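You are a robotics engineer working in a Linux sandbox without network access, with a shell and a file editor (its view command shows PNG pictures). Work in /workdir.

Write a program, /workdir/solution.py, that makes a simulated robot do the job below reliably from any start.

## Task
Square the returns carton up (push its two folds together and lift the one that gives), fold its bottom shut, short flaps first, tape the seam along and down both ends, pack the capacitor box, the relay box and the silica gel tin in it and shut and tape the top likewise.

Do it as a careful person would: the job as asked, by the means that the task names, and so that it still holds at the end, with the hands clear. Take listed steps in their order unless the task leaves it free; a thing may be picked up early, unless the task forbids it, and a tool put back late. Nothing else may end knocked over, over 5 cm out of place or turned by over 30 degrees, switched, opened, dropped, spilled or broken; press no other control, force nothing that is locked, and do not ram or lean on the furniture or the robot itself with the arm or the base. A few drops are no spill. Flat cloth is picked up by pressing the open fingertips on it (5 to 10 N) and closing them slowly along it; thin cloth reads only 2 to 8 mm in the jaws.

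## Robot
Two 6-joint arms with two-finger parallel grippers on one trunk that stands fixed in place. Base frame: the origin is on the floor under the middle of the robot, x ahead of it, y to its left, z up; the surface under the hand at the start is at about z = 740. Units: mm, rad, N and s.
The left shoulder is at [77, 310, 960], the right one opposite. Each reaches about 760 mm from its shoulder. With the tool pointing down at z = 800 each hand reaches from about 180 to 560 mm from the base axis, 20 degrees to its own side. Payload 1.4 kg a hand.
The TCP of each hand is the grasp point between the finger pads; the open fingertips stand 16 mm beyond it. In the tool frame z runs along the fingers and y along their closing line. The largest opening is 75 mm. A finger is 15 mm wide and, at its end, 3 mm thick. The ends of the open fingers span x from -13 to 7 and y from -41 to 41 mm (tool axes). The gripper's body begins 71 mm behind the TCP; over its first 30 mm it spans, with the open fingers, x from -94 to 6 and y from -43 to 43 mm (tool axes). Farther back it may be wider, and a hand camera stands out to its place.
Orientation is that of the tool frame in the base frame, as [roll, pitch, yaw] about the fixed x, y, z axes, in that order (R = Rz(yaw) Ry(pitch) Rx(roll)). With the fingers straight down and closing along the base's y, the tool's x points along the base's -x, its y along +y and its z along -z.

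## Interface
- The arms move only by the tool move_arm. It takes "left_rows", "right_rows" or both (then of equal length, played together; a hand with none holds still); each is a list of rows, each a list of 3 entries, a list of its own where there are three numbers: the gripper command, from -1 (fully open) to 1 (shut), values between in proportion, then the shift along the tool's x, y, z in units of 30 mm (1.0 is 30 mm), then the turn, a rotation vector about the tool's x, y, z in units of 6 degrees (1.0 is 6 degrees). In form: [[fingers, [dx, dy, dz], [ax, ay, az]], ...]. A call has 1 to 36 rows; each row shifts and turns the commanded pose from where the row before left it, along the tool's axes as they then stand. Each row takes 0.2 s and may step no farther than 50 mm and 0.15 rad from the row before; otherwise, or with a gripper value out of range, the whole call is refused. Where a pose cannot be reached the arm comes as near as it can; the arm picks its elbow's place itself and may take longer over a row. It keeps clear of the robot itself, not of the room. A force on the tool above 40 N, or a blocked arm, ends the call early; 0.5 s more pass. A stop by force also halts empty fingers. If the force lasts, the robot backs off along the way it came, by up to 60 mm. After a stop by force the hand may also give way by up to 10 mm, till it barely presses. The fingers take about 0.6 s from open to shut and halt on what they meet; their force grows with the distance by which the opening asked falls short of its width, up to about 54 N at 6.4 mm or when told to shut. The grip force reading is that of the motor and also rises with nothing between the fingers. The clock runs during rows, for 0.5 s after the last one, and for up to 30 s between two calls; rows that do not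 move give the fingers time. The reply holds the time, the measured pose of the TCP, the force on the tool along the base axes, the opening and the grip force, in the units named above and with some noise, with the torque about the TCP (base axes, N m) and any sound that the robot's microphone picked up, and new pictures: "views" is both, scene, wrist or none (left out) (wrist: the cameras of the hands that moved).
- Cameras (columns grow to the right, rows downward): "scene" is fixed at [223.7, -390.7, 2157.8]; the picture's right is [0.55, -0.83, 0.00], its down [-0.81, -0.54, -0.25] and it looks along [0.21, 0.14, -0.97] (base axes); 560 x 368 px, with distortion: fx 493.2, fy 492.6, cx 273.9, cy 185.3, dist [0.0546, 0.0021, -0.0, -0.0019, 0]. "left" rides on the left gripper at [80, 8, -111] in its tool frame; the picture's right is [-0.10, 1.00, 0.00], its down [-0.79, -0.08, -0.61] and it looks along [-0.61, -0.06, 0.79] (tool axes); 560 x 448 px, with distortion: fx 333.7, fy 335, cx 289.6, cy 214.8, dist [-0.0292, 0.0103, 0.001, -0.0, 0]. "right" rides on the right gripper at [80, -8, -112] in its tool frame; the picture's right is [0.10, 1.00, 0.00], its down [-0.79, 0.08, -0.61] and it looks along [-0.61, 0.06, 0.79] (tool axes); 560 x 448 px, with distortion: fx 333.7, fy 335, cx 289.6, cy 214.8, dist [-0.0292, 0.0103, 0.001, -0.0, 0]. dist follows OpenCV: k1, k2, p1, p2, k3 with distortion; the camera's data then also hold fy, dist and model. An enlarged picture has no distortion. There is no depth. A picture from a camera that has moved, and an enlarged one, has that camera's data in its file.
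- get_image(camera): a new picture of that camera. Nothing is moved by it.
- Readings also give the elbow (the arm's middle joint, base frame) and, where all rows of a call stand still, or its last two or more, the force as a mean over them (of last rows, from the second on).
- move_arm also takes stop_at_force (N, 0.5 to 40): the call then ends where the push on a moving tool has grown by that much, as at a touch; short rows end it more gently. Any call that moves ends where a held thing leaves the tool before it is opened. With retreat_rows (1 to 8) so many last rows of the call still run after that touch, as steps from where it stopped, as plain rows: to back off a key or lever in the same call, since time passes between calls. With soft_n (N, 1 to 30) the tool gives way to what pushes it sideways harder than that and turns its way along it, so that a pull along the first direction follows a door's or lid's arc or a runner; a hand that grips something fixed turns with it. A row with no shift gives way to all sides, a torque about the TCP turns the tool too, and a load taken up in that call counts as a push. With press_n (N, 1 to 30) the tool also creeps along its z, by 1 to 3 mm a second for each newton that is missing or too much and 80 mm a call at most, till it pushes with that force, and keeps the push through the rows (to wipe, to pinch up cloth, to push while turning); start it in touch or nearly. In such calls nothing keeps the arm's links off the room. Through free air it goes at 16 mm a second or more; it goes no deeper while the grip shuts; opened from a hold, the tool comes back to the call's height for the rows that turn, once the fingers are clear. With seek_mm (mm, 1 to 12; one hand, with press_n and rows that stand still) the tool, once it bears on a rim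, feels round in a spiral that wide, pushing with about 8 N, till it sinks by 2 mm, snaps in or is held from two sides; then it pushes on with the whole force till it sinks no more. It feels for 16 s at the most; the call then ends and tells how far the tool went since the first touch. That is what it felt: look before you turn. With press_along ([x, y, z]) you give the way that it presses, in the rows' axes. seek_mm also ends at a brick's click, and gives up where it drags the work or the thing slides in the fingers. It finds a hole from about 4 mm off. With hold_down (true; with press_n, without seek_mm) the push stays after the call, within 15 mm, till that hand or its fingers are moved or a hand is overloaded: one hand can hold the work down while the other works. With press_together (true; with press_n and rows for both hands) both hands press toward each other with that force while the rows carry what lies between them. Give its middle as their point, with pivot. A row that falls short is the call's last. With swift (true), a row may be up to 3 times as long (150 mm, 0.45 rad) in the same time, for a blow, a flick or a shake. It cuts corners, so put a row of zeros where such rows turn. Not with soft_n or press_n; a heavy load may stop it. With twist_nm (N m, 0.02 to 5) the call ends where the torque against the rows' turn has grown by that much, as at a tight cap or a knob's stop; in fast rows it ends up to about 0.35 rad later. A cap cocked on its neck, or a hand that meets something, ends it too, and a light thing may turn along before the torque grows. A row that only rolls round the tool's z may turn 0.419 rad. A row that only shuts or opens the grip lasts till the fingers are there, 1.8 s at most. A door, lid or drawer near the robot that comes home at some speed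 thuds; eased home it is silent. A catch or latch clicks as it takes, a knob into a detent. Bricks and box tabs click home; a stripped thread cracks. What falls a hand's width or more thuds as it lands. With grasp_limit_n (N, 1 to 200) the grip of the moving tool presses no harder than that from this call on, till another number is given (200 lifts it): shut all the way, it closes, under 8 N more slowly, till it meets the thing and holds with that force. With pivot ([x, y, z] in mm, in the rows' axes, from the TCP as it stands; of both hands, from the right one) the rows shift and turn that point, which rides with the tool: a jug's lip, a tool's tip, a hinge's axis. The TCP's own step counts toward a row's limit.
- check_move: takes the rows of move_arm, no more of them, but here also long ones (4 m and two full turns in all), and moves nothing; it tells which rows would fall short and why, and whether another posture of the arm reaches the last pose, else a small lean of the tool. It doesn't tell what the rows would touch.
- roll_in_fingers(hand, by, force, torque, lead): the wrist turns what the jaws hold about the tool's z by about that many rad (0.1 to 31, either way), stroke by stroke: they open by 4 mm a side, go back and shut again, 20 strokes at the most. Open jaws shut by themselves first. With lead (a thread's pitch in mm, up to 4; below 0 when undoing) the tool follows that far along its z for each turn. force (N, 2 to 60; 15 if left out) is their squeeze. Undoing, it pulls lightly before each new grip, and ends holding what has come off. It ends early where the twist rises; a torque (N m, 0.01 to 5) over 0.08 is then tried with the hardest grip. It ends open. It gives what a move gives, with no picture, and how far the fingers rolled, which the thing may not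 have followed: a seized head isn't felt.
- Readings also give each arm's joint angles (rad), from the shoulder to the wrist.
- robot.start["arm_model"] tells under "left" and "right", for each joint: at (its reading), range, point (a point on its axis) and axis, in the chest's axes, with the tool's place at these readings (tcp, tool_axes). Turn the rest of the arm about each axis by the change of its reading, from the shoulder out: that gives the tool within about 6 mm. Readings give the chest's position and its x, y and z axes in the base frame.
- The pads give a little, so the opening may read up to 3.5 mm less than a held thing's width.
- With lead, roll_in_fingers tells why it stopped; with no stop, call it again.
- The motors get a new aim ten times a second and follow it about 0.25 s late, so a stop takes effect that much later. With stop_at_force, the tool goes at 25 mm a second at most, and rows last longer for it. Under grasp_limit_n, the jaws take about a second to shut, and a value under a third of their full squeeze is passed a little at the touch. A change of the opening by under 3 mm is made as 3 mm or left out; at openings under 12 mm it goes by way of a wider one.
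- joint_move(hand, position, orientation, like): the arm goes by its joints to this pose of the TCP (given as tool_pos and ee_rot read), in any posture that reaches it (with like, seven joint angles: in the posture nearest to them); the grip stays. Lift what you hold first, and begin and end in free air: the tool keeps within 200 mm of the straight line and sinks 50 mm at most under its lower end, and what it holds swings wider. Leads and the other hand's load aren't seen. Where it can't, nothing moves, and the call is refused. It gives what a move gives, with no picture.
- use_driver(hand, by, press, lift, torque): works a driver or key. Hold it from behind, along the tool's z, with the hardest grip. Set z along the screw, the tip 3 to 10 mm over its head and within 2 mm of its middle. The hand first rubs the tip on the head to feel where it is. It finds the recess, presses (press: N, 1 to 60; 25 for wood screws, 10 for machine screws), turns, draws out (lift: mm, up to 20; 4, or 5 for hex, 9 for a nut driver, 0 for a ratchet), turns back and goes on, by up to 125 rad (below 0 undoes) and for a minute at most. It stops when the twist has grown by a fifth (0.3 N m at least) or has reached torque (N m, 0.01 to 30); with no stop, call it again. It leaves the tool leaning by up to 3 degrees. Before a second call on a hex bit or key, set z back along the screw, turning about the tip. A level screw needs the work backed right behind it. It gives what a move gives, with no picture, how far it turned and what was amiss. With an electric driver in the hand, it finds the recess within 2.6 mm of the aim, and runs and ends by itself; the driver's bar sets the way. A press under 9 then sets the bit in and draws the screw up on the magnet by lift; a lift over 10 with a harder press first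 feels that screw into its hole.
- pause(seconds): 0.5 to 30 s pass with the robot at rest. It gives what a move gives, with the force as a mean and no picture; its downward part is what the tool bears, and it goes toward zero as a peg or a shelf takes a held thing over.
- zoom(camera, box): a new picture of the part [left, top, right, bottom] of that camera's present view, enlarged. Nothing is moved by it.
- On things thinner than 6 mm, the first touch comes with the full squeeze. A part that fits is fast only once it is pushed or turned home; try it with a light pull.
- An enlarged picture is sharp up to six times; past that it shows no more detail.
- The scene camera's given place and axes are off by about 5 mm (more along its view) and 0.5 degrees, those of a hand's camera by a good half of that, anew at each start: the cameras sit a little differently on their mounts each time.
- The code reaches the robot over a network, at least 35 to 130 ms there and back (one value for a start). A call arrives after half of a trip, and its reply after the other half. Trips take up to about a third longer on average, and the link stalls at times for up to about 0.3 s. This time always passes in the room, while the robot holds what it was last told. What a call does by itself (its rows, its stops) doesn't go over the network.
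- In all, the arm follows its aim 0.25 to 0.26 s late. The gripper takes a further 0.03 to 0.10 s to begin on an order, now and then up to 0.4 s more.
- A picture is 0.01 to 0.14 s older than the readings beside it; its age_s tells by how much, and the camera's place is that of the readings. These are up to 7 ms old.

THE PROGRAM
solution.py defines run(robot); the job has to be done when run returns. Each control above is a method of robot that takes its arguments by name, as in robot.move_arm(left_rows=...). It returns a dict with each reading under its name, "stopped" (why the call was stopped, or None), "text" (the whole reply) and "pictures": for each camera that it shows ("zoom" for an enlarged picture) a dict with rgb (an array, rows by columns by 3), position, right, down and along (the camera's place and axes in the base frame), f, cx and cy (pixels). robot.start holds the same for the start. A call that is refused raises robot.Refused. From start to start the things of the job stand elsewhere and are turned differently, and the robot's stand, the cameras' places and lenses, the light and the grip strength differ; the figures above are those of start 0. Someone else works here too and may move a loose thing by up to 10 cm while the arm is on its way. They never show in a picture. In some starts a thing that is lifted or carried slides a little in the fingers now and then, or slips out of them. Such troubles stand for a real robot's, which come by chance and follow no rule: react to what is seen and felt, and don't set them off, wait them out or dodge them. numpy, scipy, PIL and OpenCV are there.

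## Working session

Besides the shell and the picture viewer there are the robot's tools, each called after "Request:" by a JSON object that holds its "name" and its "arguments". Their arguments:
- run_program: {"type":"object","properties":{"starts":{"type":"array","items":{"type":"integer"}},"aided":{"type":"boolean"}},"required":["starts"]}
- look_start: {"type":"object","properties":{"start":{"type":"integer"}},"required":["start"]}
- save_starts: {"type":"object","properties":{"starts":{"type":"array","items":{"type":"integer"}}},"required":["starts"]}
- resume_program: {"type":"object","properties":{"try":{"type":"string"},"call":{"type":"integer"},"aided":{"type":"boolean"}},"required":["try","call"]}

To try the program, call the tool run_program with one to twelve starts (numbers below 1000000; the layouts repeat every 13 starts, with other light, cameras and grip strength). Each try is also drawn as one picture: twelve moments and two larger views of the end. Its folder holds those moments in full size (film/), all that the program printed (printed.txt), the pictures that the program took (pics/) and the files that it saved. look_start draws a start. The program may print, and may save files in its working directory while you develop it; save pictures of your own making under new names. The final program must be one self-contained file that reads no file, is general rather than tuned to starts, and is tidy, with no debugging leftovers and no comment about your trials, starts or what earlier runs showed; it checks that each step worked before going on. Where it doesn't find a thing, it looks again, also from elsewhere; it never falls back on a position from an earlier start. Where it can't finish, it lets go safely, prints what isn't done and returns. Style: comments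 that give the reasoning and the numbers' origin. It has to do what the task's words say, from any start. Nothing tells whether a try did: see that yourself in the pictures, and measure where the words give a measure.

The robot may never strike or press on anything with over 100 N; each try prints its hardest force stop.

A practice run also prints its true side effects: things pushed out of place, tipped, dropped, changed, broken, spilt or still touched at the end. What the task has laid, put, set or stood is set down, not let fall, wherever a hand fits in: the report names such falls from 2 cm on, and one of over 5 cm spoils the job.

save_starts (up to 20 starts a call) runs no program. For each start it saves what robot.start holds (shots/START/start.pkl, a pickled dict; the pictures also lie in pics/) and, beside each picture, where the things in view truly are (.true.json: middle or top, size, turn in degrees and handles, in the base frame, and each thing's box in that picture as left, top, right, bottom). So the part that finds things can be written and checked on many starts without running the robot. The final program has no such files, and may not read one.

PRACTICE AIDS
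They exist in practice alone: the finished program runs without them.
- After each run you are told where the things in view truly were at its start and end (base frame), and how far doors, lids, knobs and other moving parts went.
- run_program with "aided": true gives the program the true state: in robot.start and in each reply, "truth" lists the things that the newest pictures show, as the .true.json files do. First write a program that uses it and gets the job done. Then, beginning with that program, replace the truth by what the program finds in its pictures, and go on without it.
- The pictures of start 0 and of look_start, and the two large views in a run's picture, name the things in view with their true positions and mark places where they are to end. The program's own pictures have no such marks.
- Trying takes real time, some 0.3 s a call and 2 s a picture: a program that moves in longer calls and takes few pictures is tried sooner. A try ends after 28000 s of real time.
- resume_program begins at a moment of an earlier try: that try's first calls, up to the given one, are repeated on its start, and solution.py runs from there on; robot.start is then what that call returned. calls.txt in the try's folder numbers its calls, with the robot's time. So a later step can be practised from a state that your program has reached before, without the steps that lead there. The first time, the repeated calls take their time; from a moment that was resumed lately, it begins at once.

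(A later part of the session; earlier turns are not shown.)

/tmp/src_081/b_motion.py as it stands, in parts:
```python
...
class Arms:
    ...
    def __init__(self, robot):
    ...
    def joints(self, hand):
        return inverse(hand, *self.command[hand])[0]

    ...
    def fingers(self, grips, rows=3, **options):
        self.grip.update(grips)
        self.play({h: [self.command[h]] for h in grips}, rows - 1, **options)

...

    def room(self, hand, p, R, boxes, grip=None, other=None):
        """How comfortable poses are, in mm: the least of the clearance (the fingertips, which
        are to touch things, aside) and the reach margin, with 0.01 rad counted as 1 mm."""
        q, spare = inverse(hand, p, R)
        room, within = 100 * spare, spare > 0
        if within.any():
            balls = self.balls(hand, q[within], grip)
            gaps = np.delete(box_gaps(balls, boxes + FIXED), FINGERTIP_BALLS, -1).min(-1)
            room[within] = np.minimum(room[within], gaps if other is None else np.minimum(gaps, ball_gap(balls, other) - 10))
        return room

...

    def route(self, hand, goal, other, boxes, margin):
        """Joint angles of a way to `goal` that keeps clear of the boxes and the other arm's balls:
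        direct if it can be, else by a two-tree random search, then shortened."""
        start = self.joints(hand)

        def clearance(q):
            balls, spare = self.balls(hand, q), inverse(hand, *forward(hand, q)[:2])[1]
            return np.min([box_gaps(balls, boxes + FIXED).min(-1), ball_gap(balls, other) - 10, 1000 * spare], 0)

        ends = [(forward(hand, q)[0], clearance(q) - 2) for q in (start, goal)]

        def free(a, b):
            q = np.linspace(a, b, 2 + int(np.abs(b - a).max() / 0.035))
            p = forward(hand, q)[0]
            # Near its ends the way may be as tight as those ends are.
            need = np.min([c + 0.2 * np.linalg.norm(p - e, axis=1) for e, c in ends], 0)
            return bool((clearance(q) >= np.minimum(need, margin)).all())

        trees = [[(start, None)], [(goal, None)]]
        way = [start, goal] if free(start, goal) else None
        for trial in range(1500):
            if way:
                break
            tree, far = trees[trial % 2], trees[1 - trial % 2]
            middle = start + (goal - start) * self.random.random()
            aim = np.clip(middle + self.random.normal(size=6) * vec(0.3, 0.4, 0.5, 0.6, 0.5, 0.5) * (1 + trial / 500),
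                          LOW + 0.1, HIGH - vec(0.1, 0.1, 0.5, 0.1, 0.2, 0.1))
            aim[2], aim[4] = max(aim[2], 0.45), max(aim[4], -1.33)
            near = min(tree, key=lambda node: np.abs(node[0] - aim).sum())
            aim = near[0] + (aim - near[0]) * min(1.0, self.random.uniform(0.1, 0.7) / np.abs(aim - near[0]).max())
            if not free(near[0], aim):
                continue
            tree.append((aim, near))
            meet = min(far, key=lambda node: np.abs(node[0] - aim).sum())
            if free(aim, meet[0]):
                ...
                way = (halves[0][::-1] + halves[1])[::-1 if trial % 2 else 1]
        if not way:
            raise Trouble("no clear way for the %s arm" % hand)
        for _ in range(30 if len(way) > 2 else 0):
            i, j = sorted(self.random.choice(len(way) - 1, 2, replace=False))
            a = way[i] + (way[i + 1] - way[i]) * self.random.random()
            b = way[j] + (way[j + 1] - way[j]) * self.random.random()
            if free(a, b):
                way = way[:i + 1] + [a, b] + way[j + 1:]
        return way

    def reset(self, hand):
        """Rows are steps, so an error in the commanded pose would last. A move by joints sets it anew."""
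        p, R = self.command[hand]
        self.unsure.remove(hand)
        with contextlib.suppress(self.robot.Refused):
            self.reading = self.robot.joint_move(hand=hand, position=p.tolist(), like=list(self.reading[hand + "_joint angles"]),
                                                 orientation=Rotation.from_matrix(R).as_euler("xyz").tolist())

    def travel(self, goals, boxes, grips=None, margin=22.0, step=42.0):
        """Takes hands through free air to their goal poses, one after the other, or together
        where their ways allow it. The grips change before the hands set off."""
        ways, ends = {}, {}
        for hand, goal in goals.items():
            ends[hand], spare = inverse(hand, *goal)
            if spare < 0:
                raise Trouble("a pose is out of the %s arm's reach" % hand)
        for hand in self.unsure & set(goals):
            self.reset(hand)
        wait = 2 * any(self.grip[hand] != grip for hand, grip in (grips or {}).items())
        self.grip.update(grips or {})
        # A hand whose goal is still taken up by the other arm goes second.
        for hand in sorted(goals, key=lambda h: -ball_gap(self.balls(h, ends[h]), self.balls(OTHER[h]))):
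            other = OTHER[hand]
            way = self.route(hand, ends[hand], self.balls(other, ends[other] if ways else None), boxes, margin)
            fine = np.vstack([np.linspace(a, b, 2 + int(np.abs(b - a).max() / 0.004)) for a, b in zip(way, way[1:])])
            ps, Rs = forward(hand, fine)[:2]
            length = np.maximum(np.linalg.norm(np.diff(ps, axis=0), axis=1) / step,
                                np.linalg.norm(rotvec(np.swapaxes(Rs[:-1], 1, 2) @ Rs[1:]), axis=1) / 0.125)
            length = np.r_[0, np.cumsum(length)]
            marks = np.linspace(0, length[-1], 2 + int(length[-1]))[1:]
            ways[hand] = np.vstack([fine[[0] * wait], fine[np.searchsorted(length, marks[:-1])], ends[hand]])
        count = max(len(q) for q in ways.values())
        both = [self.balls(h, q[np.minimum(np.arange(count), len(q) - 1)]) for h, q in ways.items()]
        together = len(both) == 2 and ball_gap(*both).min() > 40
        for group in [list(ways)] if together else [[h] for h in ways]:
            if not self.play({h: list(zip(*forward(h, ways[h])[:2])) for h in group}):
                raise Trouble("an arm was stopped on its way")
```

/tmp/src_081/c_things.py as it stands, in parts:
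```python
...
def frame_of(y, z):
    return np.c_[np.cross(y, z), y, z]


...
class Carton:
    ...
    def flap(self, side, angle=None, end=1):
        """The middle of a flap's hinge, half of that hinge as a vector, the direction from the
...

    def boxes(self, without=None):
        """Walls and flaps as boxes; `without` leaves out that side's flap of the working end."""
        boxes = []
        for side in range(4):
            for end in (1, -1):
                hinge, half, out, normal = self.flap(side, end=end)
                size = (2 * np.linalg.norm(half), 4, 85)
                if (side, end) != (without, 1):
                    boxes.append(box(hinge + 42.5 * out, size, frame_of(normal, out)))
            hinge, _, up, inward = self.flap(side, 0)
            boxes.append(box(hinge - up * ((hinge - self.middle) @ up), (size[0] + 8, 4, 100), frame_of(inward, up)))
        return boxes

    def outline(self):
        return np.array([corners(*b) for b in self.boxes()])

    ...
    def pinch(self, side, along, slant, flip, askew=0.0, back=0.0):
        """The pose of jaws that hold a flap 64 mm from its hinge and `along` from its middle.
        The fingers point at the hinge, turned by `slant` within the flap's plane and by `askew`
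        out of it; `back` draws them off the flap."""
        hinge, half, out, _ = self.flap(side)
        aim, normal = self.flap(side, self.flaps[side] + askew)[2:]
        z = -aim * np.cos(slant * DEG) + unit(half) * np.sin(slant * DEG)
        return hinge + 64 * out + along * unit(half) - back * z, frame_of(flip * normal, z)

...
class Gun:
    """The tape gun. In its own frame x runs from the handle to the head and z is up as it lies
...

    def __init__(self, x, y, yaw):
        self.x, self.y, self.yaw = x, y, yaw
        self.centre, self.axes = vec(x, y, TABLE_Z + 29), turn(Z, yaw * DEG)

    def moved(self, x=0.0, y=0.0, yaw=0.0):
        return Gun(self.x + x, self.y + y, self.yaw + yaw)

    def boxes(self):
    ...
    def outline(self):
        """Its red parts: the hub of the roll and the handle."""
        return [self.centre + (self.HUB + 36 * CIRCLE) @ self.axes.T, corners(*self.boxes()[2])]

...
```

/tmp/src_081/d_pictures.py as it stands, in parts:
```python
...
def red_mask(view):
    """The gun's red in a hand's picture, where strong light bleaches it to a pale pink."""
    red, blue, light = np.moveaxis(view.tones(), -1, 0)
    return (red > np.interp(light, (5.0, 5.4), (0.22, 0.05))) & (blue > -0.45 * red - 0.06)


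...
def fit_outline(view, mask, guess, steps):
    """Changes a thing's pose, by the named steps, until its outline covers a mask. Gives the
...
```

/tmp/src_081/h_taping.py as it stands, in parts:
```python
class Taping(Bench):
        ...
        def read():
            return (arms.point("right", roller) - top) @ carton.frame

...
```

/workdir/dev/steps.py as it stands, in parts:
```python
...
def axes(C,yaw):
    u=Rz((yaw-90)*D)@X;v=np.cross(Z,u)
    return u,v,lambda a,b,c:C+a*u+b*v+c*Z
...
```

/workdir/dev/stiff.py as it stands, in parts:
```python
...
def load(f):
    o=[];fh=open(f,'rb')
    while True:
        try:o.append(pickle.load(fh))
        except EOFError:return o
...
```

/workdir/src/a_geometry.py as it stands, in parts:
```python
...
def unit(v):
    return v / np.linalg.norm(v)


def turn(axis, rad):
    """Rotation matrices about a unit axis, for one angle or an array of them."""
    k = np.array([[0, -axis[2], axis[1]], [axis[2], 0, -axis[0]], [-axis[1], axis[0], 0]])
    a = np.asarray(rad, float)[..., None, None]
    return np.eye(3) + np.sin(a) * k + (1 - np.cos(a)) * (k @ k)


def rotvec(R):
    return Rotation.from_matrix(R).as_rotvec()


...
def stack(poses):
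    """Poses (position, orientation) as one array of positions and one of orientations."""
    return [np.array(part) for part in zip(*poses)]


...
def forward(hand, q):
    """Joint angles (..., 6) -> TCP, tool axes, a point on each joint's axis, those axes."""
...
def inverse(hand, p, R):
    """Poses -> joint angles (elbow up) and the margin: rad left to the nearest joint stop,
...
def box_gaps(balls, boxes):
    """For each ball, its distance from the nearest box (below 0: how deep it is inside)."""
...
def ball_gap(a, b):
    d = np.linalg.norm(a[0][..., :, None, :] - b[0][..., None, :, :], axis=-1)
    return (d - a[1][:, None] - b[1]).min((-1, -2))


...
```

```bash
cd /workdir; sed -n '/def fold_long_flap/,/def tip_over/p' /tmp/src_079/g_folding.py; sed -n '/== 5 /,/== 7 /p' runs/079_start60/out.txt | cut -c1-150; sed -n '/== 5 /,/== 7 /p' runs/081_start71/out.txt | cut -c1-150
```

```text
    def fold_long_flap(self, side):
        """The left hand takes a long flap by its left corner and bends it in. For the first one,
        the right hand holds the short flaps down with the back of its fingers meanwhile."""
        if self.carton.flaps[side]:
            return
        self.bring(FOLD_SPOTS)
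        arms, carton, s = self.arms, self.carton, 1 if side == FAR else -1
        grip = (103 * s, -74 * s, -s)

        def bend(angles, lower=4.0):
            poses = [carton.bent(side, angle).pinch(side, *grip) for angle in angles]
            # The last few degrees may be more than the wrist can do.
            arms.move(*[{"left": (p - lower * Z, R)} for i, (p, R) in enumerate(poses)
                        if i < 2 or inverse("left", p - lower * Z, R)[1] > 0.005], step=12)

        def back_of_fingers(heading, height):
            # Leaning by 39 degrees, the fingers' sloping backs lie level across both flaps.
            R = down(carton.yaw + heading, 39, 0, 180)
            return place("right", R, vec(-53, 0, -25), carton.at(0, -38, carton.top() - 6 + height))

        self.take_flaps({"left": (side, *grip)})
        if side == FAR:
            swept = [b for angle in (0, 16, 32, 48) for b in carton.bent(FAR, angle).boxes()[6:7]]
            heading = arms.easiest("right", range(92, 50, -6), lambda o: [back_of_fingers(o, up) for up in (48, -12)],
                                   self.others() + swept, 1, 15)
            arms.travel({"right": back_of_fingers(heading, 48)}, self.boxes(), {"right": 1})
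            arms.move({"right": back_of_fingers(heading, -12)}, step=7)
            bend(range(8, 49, 8))
            arms.move({"right": back_of_fingers(heading, 45)}, step=10)
            arms.travel({"right": (carton.at(170, -20, carton.top() + 50), down(carton.yaw + 30, 25))},
                        self.others() + carton.bent(side, 48).boxes())
            bend((56, 64, *range(71, 87, 3)))
        else:
            bend((*range(8, 81, 8), 86))
        arms.wait(12)
        bend((75, 65, 55, 50), 0)
        self.leave_flaps(["left"])
        self.carton = carton.bent(side, 47).bent(LEFT, 88).bent(RIGHT, 88)
        self.look(skew=3)

    def tip_over(self):
== 5 fold the bottom's far flap call=75 t=200 real=401 cpu=9
   fit v016_fit C(455,-198,y6,p90,s86) 0.074
  take_flaps:104 t=207 | l [ 534 -109  989] e=[ 0  0 -1] F=[-2  2  0] w=55.8
  take_flaps:105 t=210 | l [ 535 -109  989] e=[ 1  0 -1] F=[1 0 0] w=2.7
  fold_long_flap:229 t=216 | r [ 432 -136  915] e=[2 2 5] F=[0 0 4]
  bend:215 t=220 | l [ 488 -114  968] e=[0 0 3] F=[0 2 1] w=2.7
   T  KBF=49 [ 365 -200  876] y5 t90 mid=[ 452. -196.] LBF=96 LW=88 RBF=100
  fold_long_flap:231 t=222 | r [ 428 -136  969] e=[-1  2  1] F=[ 0  0 -2]
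  bend:215 t=230 | l [ 470 -117  954] e=[-2 -2 25] F=[-3  6 15] w=3.1
   T  KBF=78 [ 367 -205  885] y4 t84 mid=[ 454. -202.] FTF=-6 LBF=90 LW=88 RBF=90
  bend:215 t=245 | l [ 485 -114  967] e=[-2  0 -1] F=[-1  1  0] w=2.7
   T  KBF=52 [ 364 -209  877] y5 t90 mid=[ 451. -201.] LBF=88 LW=90 RBF=87
  leave_flaps:114 t=246 | l [ 485 -113  966] e=[-1  1 -1] F=[ 1  0 -1] w=29.7
  leave_flaps:115 t=248 | l [469 -58 976] e=[ 0  1 -1] F=[ 2 -1  0] w=29.7
   fit v017_fit C(452,-203,y6,p90,s90) 0.090
  look t=252 C(452,-203,y6,p90,s90)
   T  KBF=45 [ 364 -209  876] y5 t90 mid=[ 451. -201.] LBF=87 LW=90 RBF=86
== 6 fold the bottom's near flap call=95 t=252 real=521 cpu=10
   fit v018_fit C(452,-199,y6,p90,s90) 0.085
  take_flaps:104 t=259 | l [ 356 -124  988] e=[-1  2 -1] F=[-1  1  0] w=56.7
  take_flaps:105 t=262 | l [ 356 -124  989] e=[-1  2 -1] F=[-1  0  1] w=2.5
  bend:215 t=267 | l [ 421 -119  941] e=[ 2  1 13] F=[ 0  3 10] w=2.7
   T  KBF=44 [ 377 -211  880] y7 t90 mid=[ 463. -201.] FBF=80 LBF=89 LW=90 RBF=89
  bend:215 t=282 | l [ 406 -121  971] e=[1 0 3] F=[ 1 -1  1] w=2.5
   T  KBF=44 [ 375 -211  878] y6 t90 mid=[ 462. -204.] FBF=48 LBF=88 LW=89 RBF=88
  leave_flaps:114 t=283 | l [ 405 -120  967] e=[ 0  1 -1] F=[0 0 1] w=29.5
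  leave_flaps:115 t=285 | l [412 -65 976] e=[ 1  0 -2] F=[1 0 0] w=29.5
   fit v019_fit C(464,-205,y8,p90,s86) 0.090
  look t=288 C(464,-205,y8,p90,s86)
   T  KBF=44 [ 375 -211  876] y7 t90 mid=[ 462. -202.] FBF=46 LBF=88 LW=89 RBF=88
== 7 tape the bottom call=109 t=288 real=591 cpu=11
== 5 fold the bottom's far flap call=97 t=216 real=273 cpu=17
   fit v019_fit C(458,-213,y7,p90,s88) 0.064
  take_flaps:103 t=223 | l [ 534 -118  990] e=[0 0 0] F=[-3  1  1] w=56.3
  take_flaps:104 t=226 | l [ 535 -117  988] e=[ 0  0 -1] F=[-1  1  0] w=2.4
   | stopped in row 14 (right hand): the force on the tool passed its limit at 41 N (the readings are from after the stop); the commanded pose is now 
Trying to fold the bottom's far flap: an arm was stopped on its way.
  let_go:41 t=231 | l [ 536 -115  987] e=[ 2  3 -2] F=[ 2 -1  1] w=17.8
  back_off:29 t=232 | l [ 539 -113  987] e=[ 2  2 -1] F=[-1  1  0] w=17.8
  back_off:30 t=235 | l [ 539 -113 1045] e=[ 2  2 -2] F=[-1  0  0] w=17.8
  back_off:29 t=236 | r [ 426 -186 1000] e=[0 0 0] F=[ 1 -2  7]
  back_off:30 t=239 | r [ 426 -186 1059] e=[ 0  0 -1] F=[-2  0  0]
   fit v020_fit C(465,-211,y9,p90,s88) 0.031
  look t=244 C(465,-211,y9,p90,s88)
   T  [ 374 -213  876] y8 t90 mid=[ 461. -204.] LBF=75 LW=88
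   fit v021_fit G(505,-490,y-13) 0.092
  shove C(450,-190,y5,p90,s88) -> C(450,-190,y5,p90,s88) [(array([-124.,    0.,  151.]), array([ 0.8,  0. , -0.6])), (array([124.,   0., 151.]), array
   fit v022_fit C(465,-210,y9,p90,s88) 0.028
  slide:185 t=258 | l [445 -86 890] e=[ 2  9 -8] F=[-4  8  0] | r [ 487 -330  894] e=[  5 -11  -6] F=[ 3 -8  1]
  slide:190 t=259 | l [445 -86 890] e=[ 2  9 -8] F=[-2  8  2] | r [ 487 -330  894] e=[  5 -11  -6] F=[ 3 -8  1]
  slide:190 t=260 | l [440 -76 890] e=[ 1  9 -9] F=[-2  7  0] | r [ 478 -321  895] e=[  7 -12  -6] F=[ 4 -8  2]
  slide:190 t=261 | l [436 -64 889] e=[ 0 10 -9] F=[-3  6  0] | r [ 466 -309  895] e=[  8 -11  -6] F=[ 3 -9  1]
  slide:190 t=262 | l [436 -64 890] e=[ -1  10 -10] F=[-4  8  0] | r [ 466 -310  895] e=[  9 -11  -6] F=[ 4 -9  4]
  slide:199 t=263 | l [437 -64 890] e=[ -2  10 -10] F=[-3  6 -2] | r [ 465 -310  895] e=[  8 -11  -6] F=[ 2 -6  0]
  slide:203 t=265 | l [437 -33 886] e=[ 3  3 -3] F=[1 0 0] | r [ 467 -338  896] e=[0 0 1] F=[-2  1 -1]
   fit v023_fit C(448,-192,y7,p90,s88) 0.031
  look t=268 C(448,-192,y7,p90,s88)
   T  [ 358 -193  876] y6 t90 mid=[ 445. -186.] LBF=75 LW=88 RBF=75
   fit v024_fit C(448,-192,y7,p90,s88) 0.037
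  take_flaps:103 t=275 | l [525 -94 987] e=[ 1  4 -2] F=[-2  2  1] w=56.7
  take_flaps:104 t=278 | l [526 -94 987] e=[ 1  4 -3] F=[-2  1  0] w=2.8
  fold_long_flap:257 t=287 | r [ 422 -132  915] e=[1 1 4] F=[-1  0  4]
   T  [ 360 -195  876] y8 t90 mid=[ 447. -186.] LBF=103 LW=88 RBF=107
  bend:241 t=290 | l [ 480 -100  968] e=[ 2  4 -1] F=[1 0 3] w=2.8
  fold_long_flap:260 t=292 | r [ 420 -133  967] e=[-1  0 -1] F=[0 1 0]
   T  KBF=47 [ 359 -195  877] y8 t90 mid=[ 446. -186.] LBF=85 LW=88 RBF=89
  bend:241 t=293 | l [ 471 -102  957] e=[2 3 0] F=[0 1 3] w=2.8
  fold_long_flap:268 t=301 | r [ 503 -220  960] e=[10  3  6] F=[3 0 3]
   T  KBF=61 [ 357 -195  876] y8 t90 mid=[ 444. -186.] LBF=87 LW=88 RBF=89
  leave_flaps:113 t=302 | l [ 470 -101  954] e=[ 1  3 -3] F=[ 0  1 -1] w=18.5
  leave_flaps:114 t=304 | l [451 -49 959] e=[ 2  2 -5] F=[ 1 -1 -1] w=18.5
  fold_long_flap:270 t=306 | r [ 508 -223  934] e=[21  9 17] F=[ 2  1 13]
   T  KBF=39 [ 326 -193  876] y5 t90 mid=[ 413. -189.] LBF=84 LW=88 RBF=89
  fold_long_flap:272 t=322 | r [ 492 -222  999] e=[0 0 0] F=[-2  0 -2]
   T  KBF=34 [ 310 -190  876] y2 t90 mid=[ 397. -190.] LBF=83 LW=88 RBF=89
   fit v025_fit C(391,-211,y59,p90,s113) 0.296
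   fit v026_fit C(377,-219,y-9,p90,s86) 0.175
   fit v027_fit C(376,-218,y-10,p90,s87) 0.055
  look t=326 C(376,-218,y-10,p90,s87)
   T  KBF=34 [ 287 -193  876] y-11 t90 mid=[ 372. -213.] LBF=83 LW=88 RBF=89
== 6 fold the bottom's near flap call=151 t=326 real=409 cpu=24
  shove C(450,-190,y5,p90,s87) -> C(450,-190,y5,p90,s87) [(array([-124.,    0.,  151.]), array([ 0.8,  0. , -0.6])), (array([124.,   0., 151.]), array
   fit v028_fit C(376,-224,y-10,p90,s87) 0.060
  slide:185 t=338 | l [396 -93 890] e=[  4  12 -10] F=[ 0  8 -1] | r [ 358 -341  892] e=[  4 -14  -9] F=[-1 -9  0]
  slide:190 t=339 | l [396 -93 890] e=[  4  12 -10] F=[2 9 0] | r [ 358 -341  892] e=[  4 -14  -9] F=[-1 -9  0]
  slide:190 t=340 | l [400 -86 889] e=[  0  11 -10] F=[2 6 0] | r [ 381 -336  892] e=[  6 -14  -9] F=[-2 -6 -1]
  slide:190 t=341 | l [411 -81 889] e=[  0  11 -11] F=[2 6 0] | r [ 401 -330  893] e=[  6 -14  -8] F=[ 0 -7  1]
  slide:190 t=343 | l [421 -75 888] e=[  0  11 -11] F=[ 2  5 -1] | r [ 422 -324  892] e=[  7 -13  -9] F=[-2 -4  0]
  slide:190 t=344 | l [428 -69 888] e=[ -2  11 -12] F=[ 0  4 -2] | r [ 443 -317  893] e=[  7 -12  -8] F=[-1 -6 -1]
  slide:190 t=345 | l [437 -65 889] e=[ -2  10 -12] F=[ 2  4 -1] | r [ 465 -312  892] e=[  7 -12  -8] F=[-1 -4 -1]
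  slide:190 t=346 | l [437 -65 889] e=[ -1  10 -12] F=[ 1  4 -1] | r [ 465 -312  892] e=[  7 -12  -8] F=[-1 -4 -1]
  slide:199 t=347 | l [437 -65 889] e=[ -1  10 -13] F=[ 1  5 -1] | r [ 465 -311  892] e=[  7 -12  -8] F=[-1 -5  0]
  slide:203 t=349 | l [438 -36 886] e=[ 3  1 -3] F=[ 2 -1  0] | r [ 468 -338  893] e=[1 1 0] F=[-3  2  0]
   fit v029_fit C(449,-192,y7,p90,s87) 0.051
  look t=352 C(449,-192,y7,p90,s87)
   T  KBF=34 [ 359 -194  876] y7 t90 mid=[ 446. -187.] LBF=82 LW=88 RBF=88
   fit v030_fit C(449,-192,y7,p90,s87) 0.059
  take_flaps:103 t=359 | l [ 353 -109  986] e=[ 2  4 -3] F=[-2  2 -1] w=56.0
  take_flaps:104 t=362 | l [ 353 -110  987] e=[ 2  3 -3] F=[ 0  0 -1] w=2.4
  bend:241 t=365 | l [ 416 -108  987] e=[19 -1 17] F=[-2  0  7] w=3.1
  bend:241 t=367 | l [ 409 -105  960] e=[3 1 4] F=[-1  0  3] w=2.4
  fold_long_flap:268 t=372 | r [ 414 -232  957] e=[1 1 2] F=[1 0 5]
   T  KBF=27 [ 368 -197  876] y8 t90 mid=[ 454. -187.] FBF=60 LBF=89 LW=88 RBF=87
  leave_flaps:113 t=374 | l [ 409 -104  956] e=[ 3  2 -1] F=[ 1 -1  0] w=18.5
  leave_flaps:114 t=376 | l [416 -45 960] e=[ 4  3 -4] F=[ 2  0 -1] w=18.5
  fold_long_flap:270 t=378 | r [ 419 -233  933] e=[10  6 11] F=[ 0  0 21]
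   T  KBF=27 [ 367 -197  876] y8 t90 mid=[ 453. -187.] FBF=90 LBF=90 LW=88 RBF=90
  fold_long_flap:272 t=393 | r [ 415 -232  998] e=[ 1  0 -1] F=[-2  0 -2]
   T  KBF=27 [ 366 -198  876] y8 t90 mid=[ 452. -188.] FBF=53 LBF=89 LW=88 RBF=87
   fit v031_fit C(457,-192,y9,p90,s88) 0.026
  look t=396 C(457,-192,y9,p90,s88)
   T  KBF=27 [ 366 -198  876] y8 t90 mid=[ 452. -188.] FBF=53 LBF=89 LW=88 RBF=87
== 7 tape the bottom call=185 t=396 real=493 cpu=27
```

```bash
cd /workdir; for s in 65 66 68 72 75; do echo "--- $s"; sed -n '/^== 1 /,/^== 2 /p' runs/081_start$s/out.txt | grep -A1 -E 'lift_fold|swing|Trying' | grep -v -E '^--|fit' | cut -c1-135 | awk 'NR>2 && NR<=12' ; done
```

```text
--- 65
  swing:69 t=80 | l [ 355 -103  743] e=[ -2  22 -13] F=[ 2 13  4] | r [ 425 -502  764] e=[ 21 -42   6] F=[  1 -12   0]
   T 
  swing:69 t=84 | l [ 340 -101  743] e=[-10  35 -22] F=[ 0 17  6] | r [ 437 -490  765] e=[ 34 -64   5] F=[  4 -18   1]
   T  LW=10
  swing:69 t=88 | l [326 -97 741] e=[-12   9  -3] F=[-3  6  5] | r [ 416 -480  851] e=[ 13 -23   8] F=[ 2 -8  2]
   T  LW=10
  lift_fold:95 t=92 | l [323 -77 743] e=[-1 -1  0] F=[ 2 -2 -3] | r [ 419 -517  853] e=[0 2 0] F=[-1  1  0]
   T 
  lift_fold:95 t=94 | l [321 -53 783] e=[ 0 -1 -1] F=[ 0 -1  0] | r [ 421 -560  892] e=[-1  2 -1] F=[-1  2  0]
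   T 
--- 66
  swing:69 t=84 | l [393 -54 727] e=[ -7  19 -13] F=[-2 12  4] | r [ 527 -446  762] e=[ 29 -41   6] F=[  3 -11   0]
   T  [ 421 -178  742] y19 t0 mid=[ 448. -257.] LW=9
  swing:69 t=88 | l [379 -56 729] e=[-16  30 -22] F=[-4 18  8] | r [ 538 -434  764] e=[ 47 -65   6] F=[  8 -19   2]
   T  [ 421 -174  742] y21 t0 mid=[ 451. -252.] LW=10
  swing:69 t=93 | l [367 -54 726] e=[-11   7  -5] F=[-2  5  4] | r [ 515 -428  849] e=[ 20 -25   9] F=[ 5 -9  1]
   T  [ 405 -175  764] y20 t11 mid=[ 433. -253.] LW=13
  lift_fold:95 t=96 | l [362 -35 727] e=[ 0 -1 -1] F=[ 0  1 -1] | r [ 525 -465  850] e=[ 0  2 -1] F=[-2  1  0]
   T  [ 404 -175  742] y19 t0 mid=[ 432. -255.]
  lift_fold:95 t=99 | l [355 -11 767] e=[-1  0  0] F=[ 1 -1  0] | r [ 536 -508  891] e=[1 0 1] F=[-2  2 -1]
   T  [ 404 -175  742] y19 t0 mid=[ 432. -255.]
--- 68
  swing:69 t=91 | l [448 -98 744] e=[ 13  25 -13] F=[ 0 13  7] | r [ 498 -508  767] e=[ 19 -49   7] F=[ -1 -13   1]
   T  [ 461 -213  748] y6 t3 mid=[ 470. -297.]
  swing:69 t=95 | l [ 432 -103  744] e=[ 12  37 -22] F=[ 0 23 12] | r [ 515 -501  770] e=[ 36 -79   7] F=[  4 -23   3]
   T  [ 455 -215  742] y10 t0 mid=[ 470. -297.] LW=10
  swing:69 t=99 | l [ 425 -103  742] e=[ 0  7 -2] F=[-5 11 11] | r [ 488 -480  851] e=[ 11 -23   7] F=[ 3 -8  3]
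   T  [ 441 -221  742] y8 t0 mid=[ 450. -286.] LW=40
  swing:69 t=101 | l [ 424 -103  742] e=[5 4 1] F=[-2 11 11] | r [ 485 -442  887] e=[  9 -20   7] F=[ 2 -6  5]
   T  [ 441 -222  743] y8 t0 mid=[ 447. -268.] LW=57
  swing:69 t=103 | l [ 425 -102  742] e=[5 2 3] F=[-1  4  6] | r [ 480 -403  907] e=[  6 -18   8] F=[ 0 -4  7]
   T  [ 441 -222  743] y8 t1 mid=[ 445. -249.] LW=71
--- 72
  swing:69 t=88 | l [452 -62 751] e=[  2  17 -10] F=[ 2 13  5] | r [ 500 -455  762] e=[ 12 -45   4] F=[  3 -16   0]
   T  [ 468 -168  742] y6 t0 mid=[ 477. -252.] LW=9
  swing:69 t=92 | l [445 -63 751] e=[  6  26 -16] F=[ 3 23 10] | r [ 509 -448  764] e=[ 23 -75   2] F=[  1 -22   2]
   T  [ 467 -166  742] y8 t0 mid=[ 479. -249.] LW=10
  swing:69 t=96 | l [441 -60 749] e=[-2  6 -2] F=[1 8 7] | r [ 489 -423  845] e=[  3 -16   3] F=[ 2 -5  1]
   T  [ 458 -168  742] y6 t0 mid=[ 465. -234.] LW=39
  swing:69 t=98 | l [441 -59 749] e=[2 2 2] F=[2 6 6] | r [ 487 -385  880] e=[  3 -12   3] F=[ 2 -3  2]
   T  [ 458 -168  742] y6 t0 mid=[ 463. -215.] LW=56
  swing:69 t=100 | l [442 -59 749] e=[1 0 4] F=[2 3 6] | r [ 484 -348  899] e=[  1 -12   3] F=[ 2 -3  3]
   T  [ 459 -169  742] y6 t0 mid=[ 462. -197.] LW=71
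--- 75
  swing:69 t=77 | l [429   4 745] e=[ 10  22 -12] F=[ 1 13  3] | r [ 383 -397  762] e=[ -2 -46   2] F=[ -2 -16   0]
   T  [ 415 -111  742] y-8 t0 mid=[ 403. -194.] LW=9
  swing:69 t=81 | l [407   8 745] e=[  0  41 -22] F=[ 1 25  8] | r [ 394 -389  765] e=[  5 -73  -1] F=[ -2 -24   4]
   T  [ 413 -106  742] y-5 t0 mid=[ 406. -189.] LW=11
  swing:69 t=85 | l [398  13 744] e=[-5 10 -2] F=[-1  8  6] | r [ 388 -362  845] e=[  1 -17   3] F=[ 1 -6  0]
   T  [ 395 -107  742] y-4 t0 mid=[ 390. -172.] LW=40
  swing:69 t=87 | l [398  13 744] e=[2 3 1] F=[-1  4  3] | r [ 391 -326  880] e=[ -1 -15   3] F=[-2 -4  2]
   T  [ 395 -107  742] y-4 t0 mid=[ 392. -153.] LW=57
  swing:69 t=88 | l [398  14 744] e=[2 1 2] F=[1 4 4] | r [ 395 -290  899] e=[ -3 -15   3] F=[-2 -4  6]
   T  [ 395 -107  743] y-4 t0 mid=[ 393. -134.] LW=72
```

```bash
cd /workdir; cat > /tmp/e1.py <<'EOF'
import sys; sys.path.insert(0,'dev'); from sub import *
sub('b_motion.py','''    def room(self, hand, p, R, boxes, grip=None, other=None):
        """How comfortable poses are, in mm: the least of the clearance (the fingertips, which
        are to touch things, aside) and the reach margin, with 0.01 rad counted as 1 mm."""
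        q, spare = inverse(hand, p, R)
        room, within = 100 * spare, spare > 0
        if within.any():
            balls = self.balls(hand, q[within], grip)
            gaps = np.delete(box_gaps(balls, boxes + FIXED), FINGERTIP_BALLS, -1).min(-1)
''','''    def room(self, hand, p, R, boxes, grip=None, other=None, pinched=()):
        """How comfortable poses are, in mm: the least of the clearance (the fingertips, which
        are to touch things, aside) and the reach margin, with 0.01 rad counted as 1 mm.
        Boxes that are pinched count for all but the fingers."""
        q, spare = inverse(hand, p, R)
        room, within = 100 * spare, spare > 0
        if within.any():
            balls = self.balls(hand, q[within], grip)
            gaps = np.minimum(np.delete(box_gaps(balls, boxes + FIXED), FINGERTIP_BALLS, -1).min(-1),
                              box_gaps(balls, pinched)[:, 2 * len(FINGER_BALLS):].min(-1) + 5)
''')
cut('b_motion.py','    def route(self','        trees = [[','''    def route(self, hand, goal, other, boxes, margin):
        """Joint angles of a way to `goal` that keeps clear of the boxes and the other arm's balls,
        and its clearances. It is direct if it can be, else found by a two-tree random search and
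        shortened. Like a rubber band, it is then pushed off whatever it passes closely."""
        start = self.joints(hand)

        def gaps(q):
            balls, spare = self.balls(hand, q), inverse(hand, *forward(hand, q)[:2])[1]
            return np.concatenate([box_gaps(balls, boxes + FIXED), np.stack([ball_gap(balls, other) - 10, 1000 * spare], -1)], -1)

        def clearance(q):
            return gaps(q).min(-1)

        def spread(way, apart):
            marks = np.r_[0, np.cumsum(np.abs(np.diff(way, axis=0)).max(1))]
            return np.array([np.interp(np.linspace(0, marks[-1], 3 + int(marks[-1] / apart)), marks, q) for q in np.transpose(way)]).T

        ends = [(forward(hand, q)[0], clearance(q) - 2) for q in (start, goal)]

        def free(*way):
            q = spread(way, 0.035)
            p = forward(hand, q)[0]
            # Near its ends the way may be as tight as those ends are.
            need = np.min([c + 0.2 * np.linalg.norm(p - e, axis=1) for e, c in ends], 0)
            return bool((clearance(q) >= np.minimum(need, margin)).all())

''')
sub('b_motion.py','''                way = way[:i + 1] + [a, b] + way[j + 1:]
        return way
''','''                way = way[:i + 1] + [a, b] + way[j + 1:]
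        band = spread(way, 0.07)
        for _ in range(20 if clearance(band).min() < 40 else 0):
            crowding = np.exp(-gaps(band[1:-1, None] + 0.01 * np.eye(7, 6)).clip(min=0) / 9).sum(-1)
            slope = crowding[:, :6] - crowding[:, 6:]
            band[1:-1] += 0.3 * np.diff(band, 2, axis=0) - 0.02 * slope / (np.linalg.norm(slope, axis=1, keepdims=True) + 0.04)
            way = band.copy() if free(*band) else way
        way = spread(way, 0.004)
        return way, clearance(way)
''')
sub('b_motion.py','''            way = self.route(hand, ends[hand], self.balls(other, ends[other] if ways else None), boxes, margin)
            fine = np.vstack([np.linspace(a, b, 2 + int(np.abs(b - a).max() / 0.004)) for a, b in zip(way, way[1:])])
            ps, Rs = forward(hand, fine)[:2]
            length = np.maximum(np.linalg.norm(np.diff(ps, axis=0), axis=1) / step,
                                np.linalg.norm(rotvec(np.swapaxes(Rs[:-1], 1, 2) @ Rs[1:]), axis=1) / 0.125)
            length = np.r_[0, np.cumsum(length)]
''','''            fine, clear = self.route(hand, ends[hand], self.balls(other, ends[other] if ways else None), boxes, margin)
            ps, Rs = forward(hand, fine)[:2]
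            length = np.maximum(np.linalg.norm(np.diff(ps, axis=0), axis=1) / step,
                                np.linalg.norm(rotvec(np.swapaxes(Rs[:-1], 1, 2) @ Rs[1:]), axis=1) / 0.125)
            # The arm follows late and so cuts corners, the less the slower it goes.
            length = np.r_[0, np.cumsum(length / np.clip(clear[1:] / 50, 0.4, 1))]
''')
EOF
python3 /tmp/e1.py; cat /tmp/t3.py; cat dev/mock.py | head -70
```

```text
import sys,os;sys.path.insert(0,'/workdir/dev')
from dbg import *
run,ck,t0,t1=sys.argv[1],sys.argv[2],float(sys.argv[3]),float(sys.argv[4])
job=pickle.load(open(f'/workdir/runs/{run}/ck_{ck}.pkl','rb'))[0]
f=open(f'/workdir/runs/{run}/log.pkl','rb');print(job.carton.state)
while 1:
    c,g,r=pickle.load(f)
    if r['clock']>t1:break
    if r['clock']>t0:
        B={}
        for h in HANDS:
            R=Rotation.from_euler('xyz',r[h+'_ee_rot']).as_matrix();p=vec(*r[h+'_tool_pos']);q=inverse(h,p,R)[0];B[h]=arm_balls(h,q,hand_balls(h,g[h]))
            gp=box_gaps(B[h],job.boxes()+FIXED);k=gp.argmin()
            print(r['clock'],h,p.round(),(q/DEG).round(),'ball',k,B[h][0][k].round(),gp[k].round(),'F',r[h+'_wrist_force'],r[h+'_ft_torque'])
        print('   arms',ball_gap(*B.values()).round())
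import sys,pickle,os,glob,importlib.util
sys.path.insert(0,'/workdir/dev')
import lib
from lib import *
class Mock:
    """kinematic stand-in: catches reach and collision warnings before a real try"""
    def __init__(s,start,run=None,clock=None):
        s.start=pickle.load(open(f'/workdir/shots/{start}/start.pkl','rb'))
        import json
        s.truth=json.load(open(f'/workdir/shots/{start}/pics/000_scene.true.json'))
        if isinstance(s.truth,dict):s.truth=s.truth['things']
        for t in s.truth:
            if t['name'].endswith('left wall'):t['now']=10
        if run:
            f=open(glob.glob(f'/workdir/runs/{run:03d}_*')[0]+'/log.pkl','rb')
            try:
                while True:
                    r=pickle.load(f)[-1]
                    if r['clock']<=clock+.3:s.start.update(r)
            except EOFError:pass
        s.r={k:v for k,v in s.start.items() if k!='pictures'};s.r['text']='';s.r['stopped']=None
    def move_arm(s,**k):
        r=dict(s.r);r['stopped']='force' if 'stop_at_force' in k else None
        for h in H:
            p=A(*r[h+'_tool_pos']);R=Ro.from_euler('xyz',r[h+'_ee_rot']).as_matrix()
            rows=k.get(h+'_rows',[])
            if 'stop_at_force' in k:rows=rows[:len(rows)//2]
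            for g,d,a in rows:
                assert np.linalg.norm(d)*30<=50 and np.linalg.norm(a)*6*D<=.15,(d,a)
                p=p+R@A(*d)*30;R=R@Ro.from_rotvec(A(*a)*6*D).as_matrix()
            if rows:r[h+'_grip_width']=max(37.5*(1-g),float(os.environ.get('W',3)))
            r[h+'_tool_pos']=p;r[h+'_ee_rot']=Ro.from_matrix(R).as_euler('xyz')
        r['clock']+=.5+.2*max(len(k.get(h+'_rows',[])) for h in H);s.r=r;return r
    def check_move(s,**k):return {'truth':s.truth,'text':''}
    def pause(s,**k):return s.r
    def get_image(s,camera):return {'pictures':{camera:s.start['pictures'][camera]}}
    def zoom(s,camera,box):return {'pictures':{'zoom':s.start['pictures'][camera]}}
    def joint_move(s,hand,position,orientation,**k):
        s.r=dict(s.r);s.r[hand+'_tool_pos']=position;s.r[hand+'_ee_rot']=orientation;return s.r
if __name__=='__main__':
    d='/tmp/mock'+os.environ.get('M','');os.makedirs(d,exist_ok=True);os.chdir(d)
    sp=importlib.util.spec_from_file_location('sol','/workdir/solution.py');m=importlib.util.module_from_spec(sp);sp.loader.exec_module(m)
    a=sys.argv[1:]
    try:m.run(Mock(int(a[0]),*([int(a[1]),float(a[2])] if len(a)>1 else [])))
    finally:
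        sys.stdout=sys.__stdout__;L=open('out.txt').read().split('\n');last=''
        for l in L:
            if l.startswith(('WARN','COLL','!')):print(l.replace('np.float64','')[:120],'  after',last[:20])
            elif not l.startswith('   S'):last=l
        print('mock end',L[-3][:30] if len(L)>2 else '')
```

```bash
cd /workdir; cat > /tmp/e2.py <<'EOF'
import sys; sys.path.insert(0,'dev'); from sub import *
sub('b_motion.py','[:, 2 * len(FINGER_BALLS):].min(-1) + 5)','[:, 2 * len(FINGER_BALLS):].min(-1))')
cut('c_things.py','    def boxes(self, without=None):','    def outline(self):','''    def flap_box(self, side, end=1):
        hinge, half, out, normal = self.flap(side, end=end)
        return box(hinge + 42.5 * out, (2 * np.linalg.norm(half), 4, 85), frame_of(normal, out))

    def boxes(self, without=None):
        """Walls and flaps as boxes; `without` leaves out that side's flap of the working end."""
        boxes = [self.flap_box(side, end) for side in range(4) for end in (1, -1) if (side, end) != (without, 1)]
        for side in range(4):
            hinge, half, up, inward = self.flap(side, 0)
            boxes.append(box(hinge - up * ((hinge - self.middle) @ up), (2 * np.linalg.norm(half) + 8, 4, 100), frame_of(inward, up)))
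        return boxes

''')
sub('c_things.py','''out of it; `back` draws them off the flap."""''','''out of it. `back` draws them off the flap: over its free edge, or over its side if they lie along it."""''')
sub('c_things.py','along * unit(half) - back * z, frame_of','along * unit(half) + back * (out if abs(slant) < 70 else -z), frame_of')
sub('c_things.py','''    def __init__(self, x, y, yaw):
        self.x, self.y, self.yaw = x, y, yaw
        self.centre, self.axes = vec(x, y, TABLE_Z + 29), turn(Z, yaw * DEG)

    def moved(self, x=0.0, y=0.0, yaw=0.0):
        return Gun(self.x + x, self.y + y, self.yaw + yaw)
''','''    def __init__(self, x, y, yaw, up=0.0):
        self.x, self.y, self.yaw = x, y, yaw
        self.centre, self.axes = vec(x, y, TABLE_Z + 29 + up), turn(Z, yaw * DEG)

    def moved(self, x=0.0, y=0.0, yaw=0.0, up=0.0):
        return Gun(self.x + x, self.y + y, self.yaw + yaw, up)
''')
EOF
python3 /tmp/e2.py; cat > /tmp/t4.py <<'EOF'
import sys,os,re;sys.path.insert(0,'/workdir/dev')
from dbg import *
import json
for d in sorted(glob.glob('/workdir/runs/07[1-9]_*')+glob.glob('/workdir/runs/08*')):
    try:L=open(d+'/out.txt').read().split('\n')
    except:continue
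    n=0;peer=None
    for i,l in enumerate(L):
        m=re.match(r'\s+fit (v\d+_fit) G\((-?\d+),(-?\d+),y(-?\d+)\) ([\d.]+)',l)
        if not m:continue
        g=Gun(*map(float,m.groups()[1:4]))
        if not L[i+1].startswith('  take_gun'):peer=g;continue
        n+=1
        if n>2:break
        v=pickle.load(open(f'{d}/{m[1]}.pkl','rb'))
        g0=peer if peer and n==1 else g
        g2,mis=fit_outline(v,red_mask(v),g0,dict(x=4,y=4,yaw=2,up=3))
        print(d[-11:],m[1],'pitch %.0f'%(np.arcsin(v.axes[2,2])/DEG),'peer',g0.centre[:2].round(),'old',g.centre[:2].round(),m[5],'new',g2.centre.round(),'y%.0f %.3f'%(g2.yaw,mis),L[i+1][20:70])
EOF
export OMP_NUM_THREADS=1; python3 /tmp/t4.py | tail -32
```

```text
071_start39 v024_fit pitch -32 peer [ 475. -603.] old [ 475. -603.] 0.059 new [ 472. -603.  771.] y-1 0.054 | r [ 421 -619  755] e=[0 0 2] F=[-1  1  0] w=60.5
071_start44 v022_fit pitch -20 peer [ 557. -598.] old [ 557. -596.] 0.153 new [ 548. -597.  773.] y4 0.127 | r [ 506 -616  757] e=[-1  0  2] F=[0 0 0] w=59.2
071_start44 v024_fit pitch -67 peer [ 427. -538.] old [ 427. -538.] 0.073 new [ 427. -538.  777.] y50 0.035 | r [ 400 -594  751] e=[-1  2  1] F=[-1  2  1] w=5
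079_start57 v022_fit pitch -20 peer [ 554. -594.] old [ 557. -593.] 0.094 new [ 550. -593.  773.] y5 0.077 | r [ 507 -612  756] e=[0 2 1] F=[0 0 1] w=59.8
079_start57 v024_fit pitch -67 peer [ 427. -536.] old [ 427. -536.] 0.027 new [ 427. -536.  771.] y49 0.025 | r [ 402 -591  752] e=[1 2 1] F=[-1  1  1] w=59.8
079_start60 v022_fit pitch -21 peer [ 465. -649.] old [ 464. -652.] 0.114 new [ 467. -652.  768.] y8 0.117 | r [ 416 -676  758] e=[0 0 3] F=[-1  1  1] w=59.6
079_start60 v024_fit pitch -67 peer [ 429. -526.] old [ 429. -526.] 0.053 new [ 429. -526.  771.] y49 0.051 | r [ 401 -582  754] e=[-1  2  3] F=[0 0 1] w=59.8
079_start62 v024_fit pitch -32 peer [ 495. -517.] old [ 488. -519.] 0.103 new [ 484. -518.  772.] y-12 0.110 | r [ 433 -524  755] e=[0 0 2] F=[0 0 2] w=59.8
079_start62 v026_fit pitch -67 peer [ 436. -519.] old [ 436. -519.] 0.063 new [ 436. -519.  770.] y49 0.060 | r [ 410 -576  752] e=[1 0 1] F=[0 0 1] w=59.8
081_start66 v049_fit pitch -32 peer [ 378. -545.] old [ 376. -542.] 0.089 new [ 376. -542.  769.] y-11 0.089 | r [ 321 -546  754] e=[2 2 1] F=[0 0 0] w=60.0
081_start71 v034_fit pitch -32 peer [ 505. -490.] old [ 511. -478.] 0.075 new [ 503. -477.  775.] y-13 0.063 | r [ 454 -482  754] e=[-1  1  1] F=[ 0 -2  1] w=5
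081_start71 v036_fit pitch -67 peer [ 418. -552.] old [ 418. -552.] 0.026 new [ 418. -553.  765.] y49 0.020 | r [ 391 -609  753] e=[-1  0  2] F=[0 0 0] w=59.8
081_start77 v026_fit pitch -20 peer [ 547. -606.] old [ 579. -591.] 0.130 new [ 550. -591.  781.] y-5 0.090 | r [ 553 -602  793] e=[25  0 36] F=[-9  0 34] w=5
081_start77 v029_fit pitch -20 peer [ 614. -601.] old [ 614. -601.] 0.195 new [ 588. -599.  782.] y-7 0.072 | r [ 586 -611  792] e=[23 -1 36] F=[-8 -1 32] w=5
```

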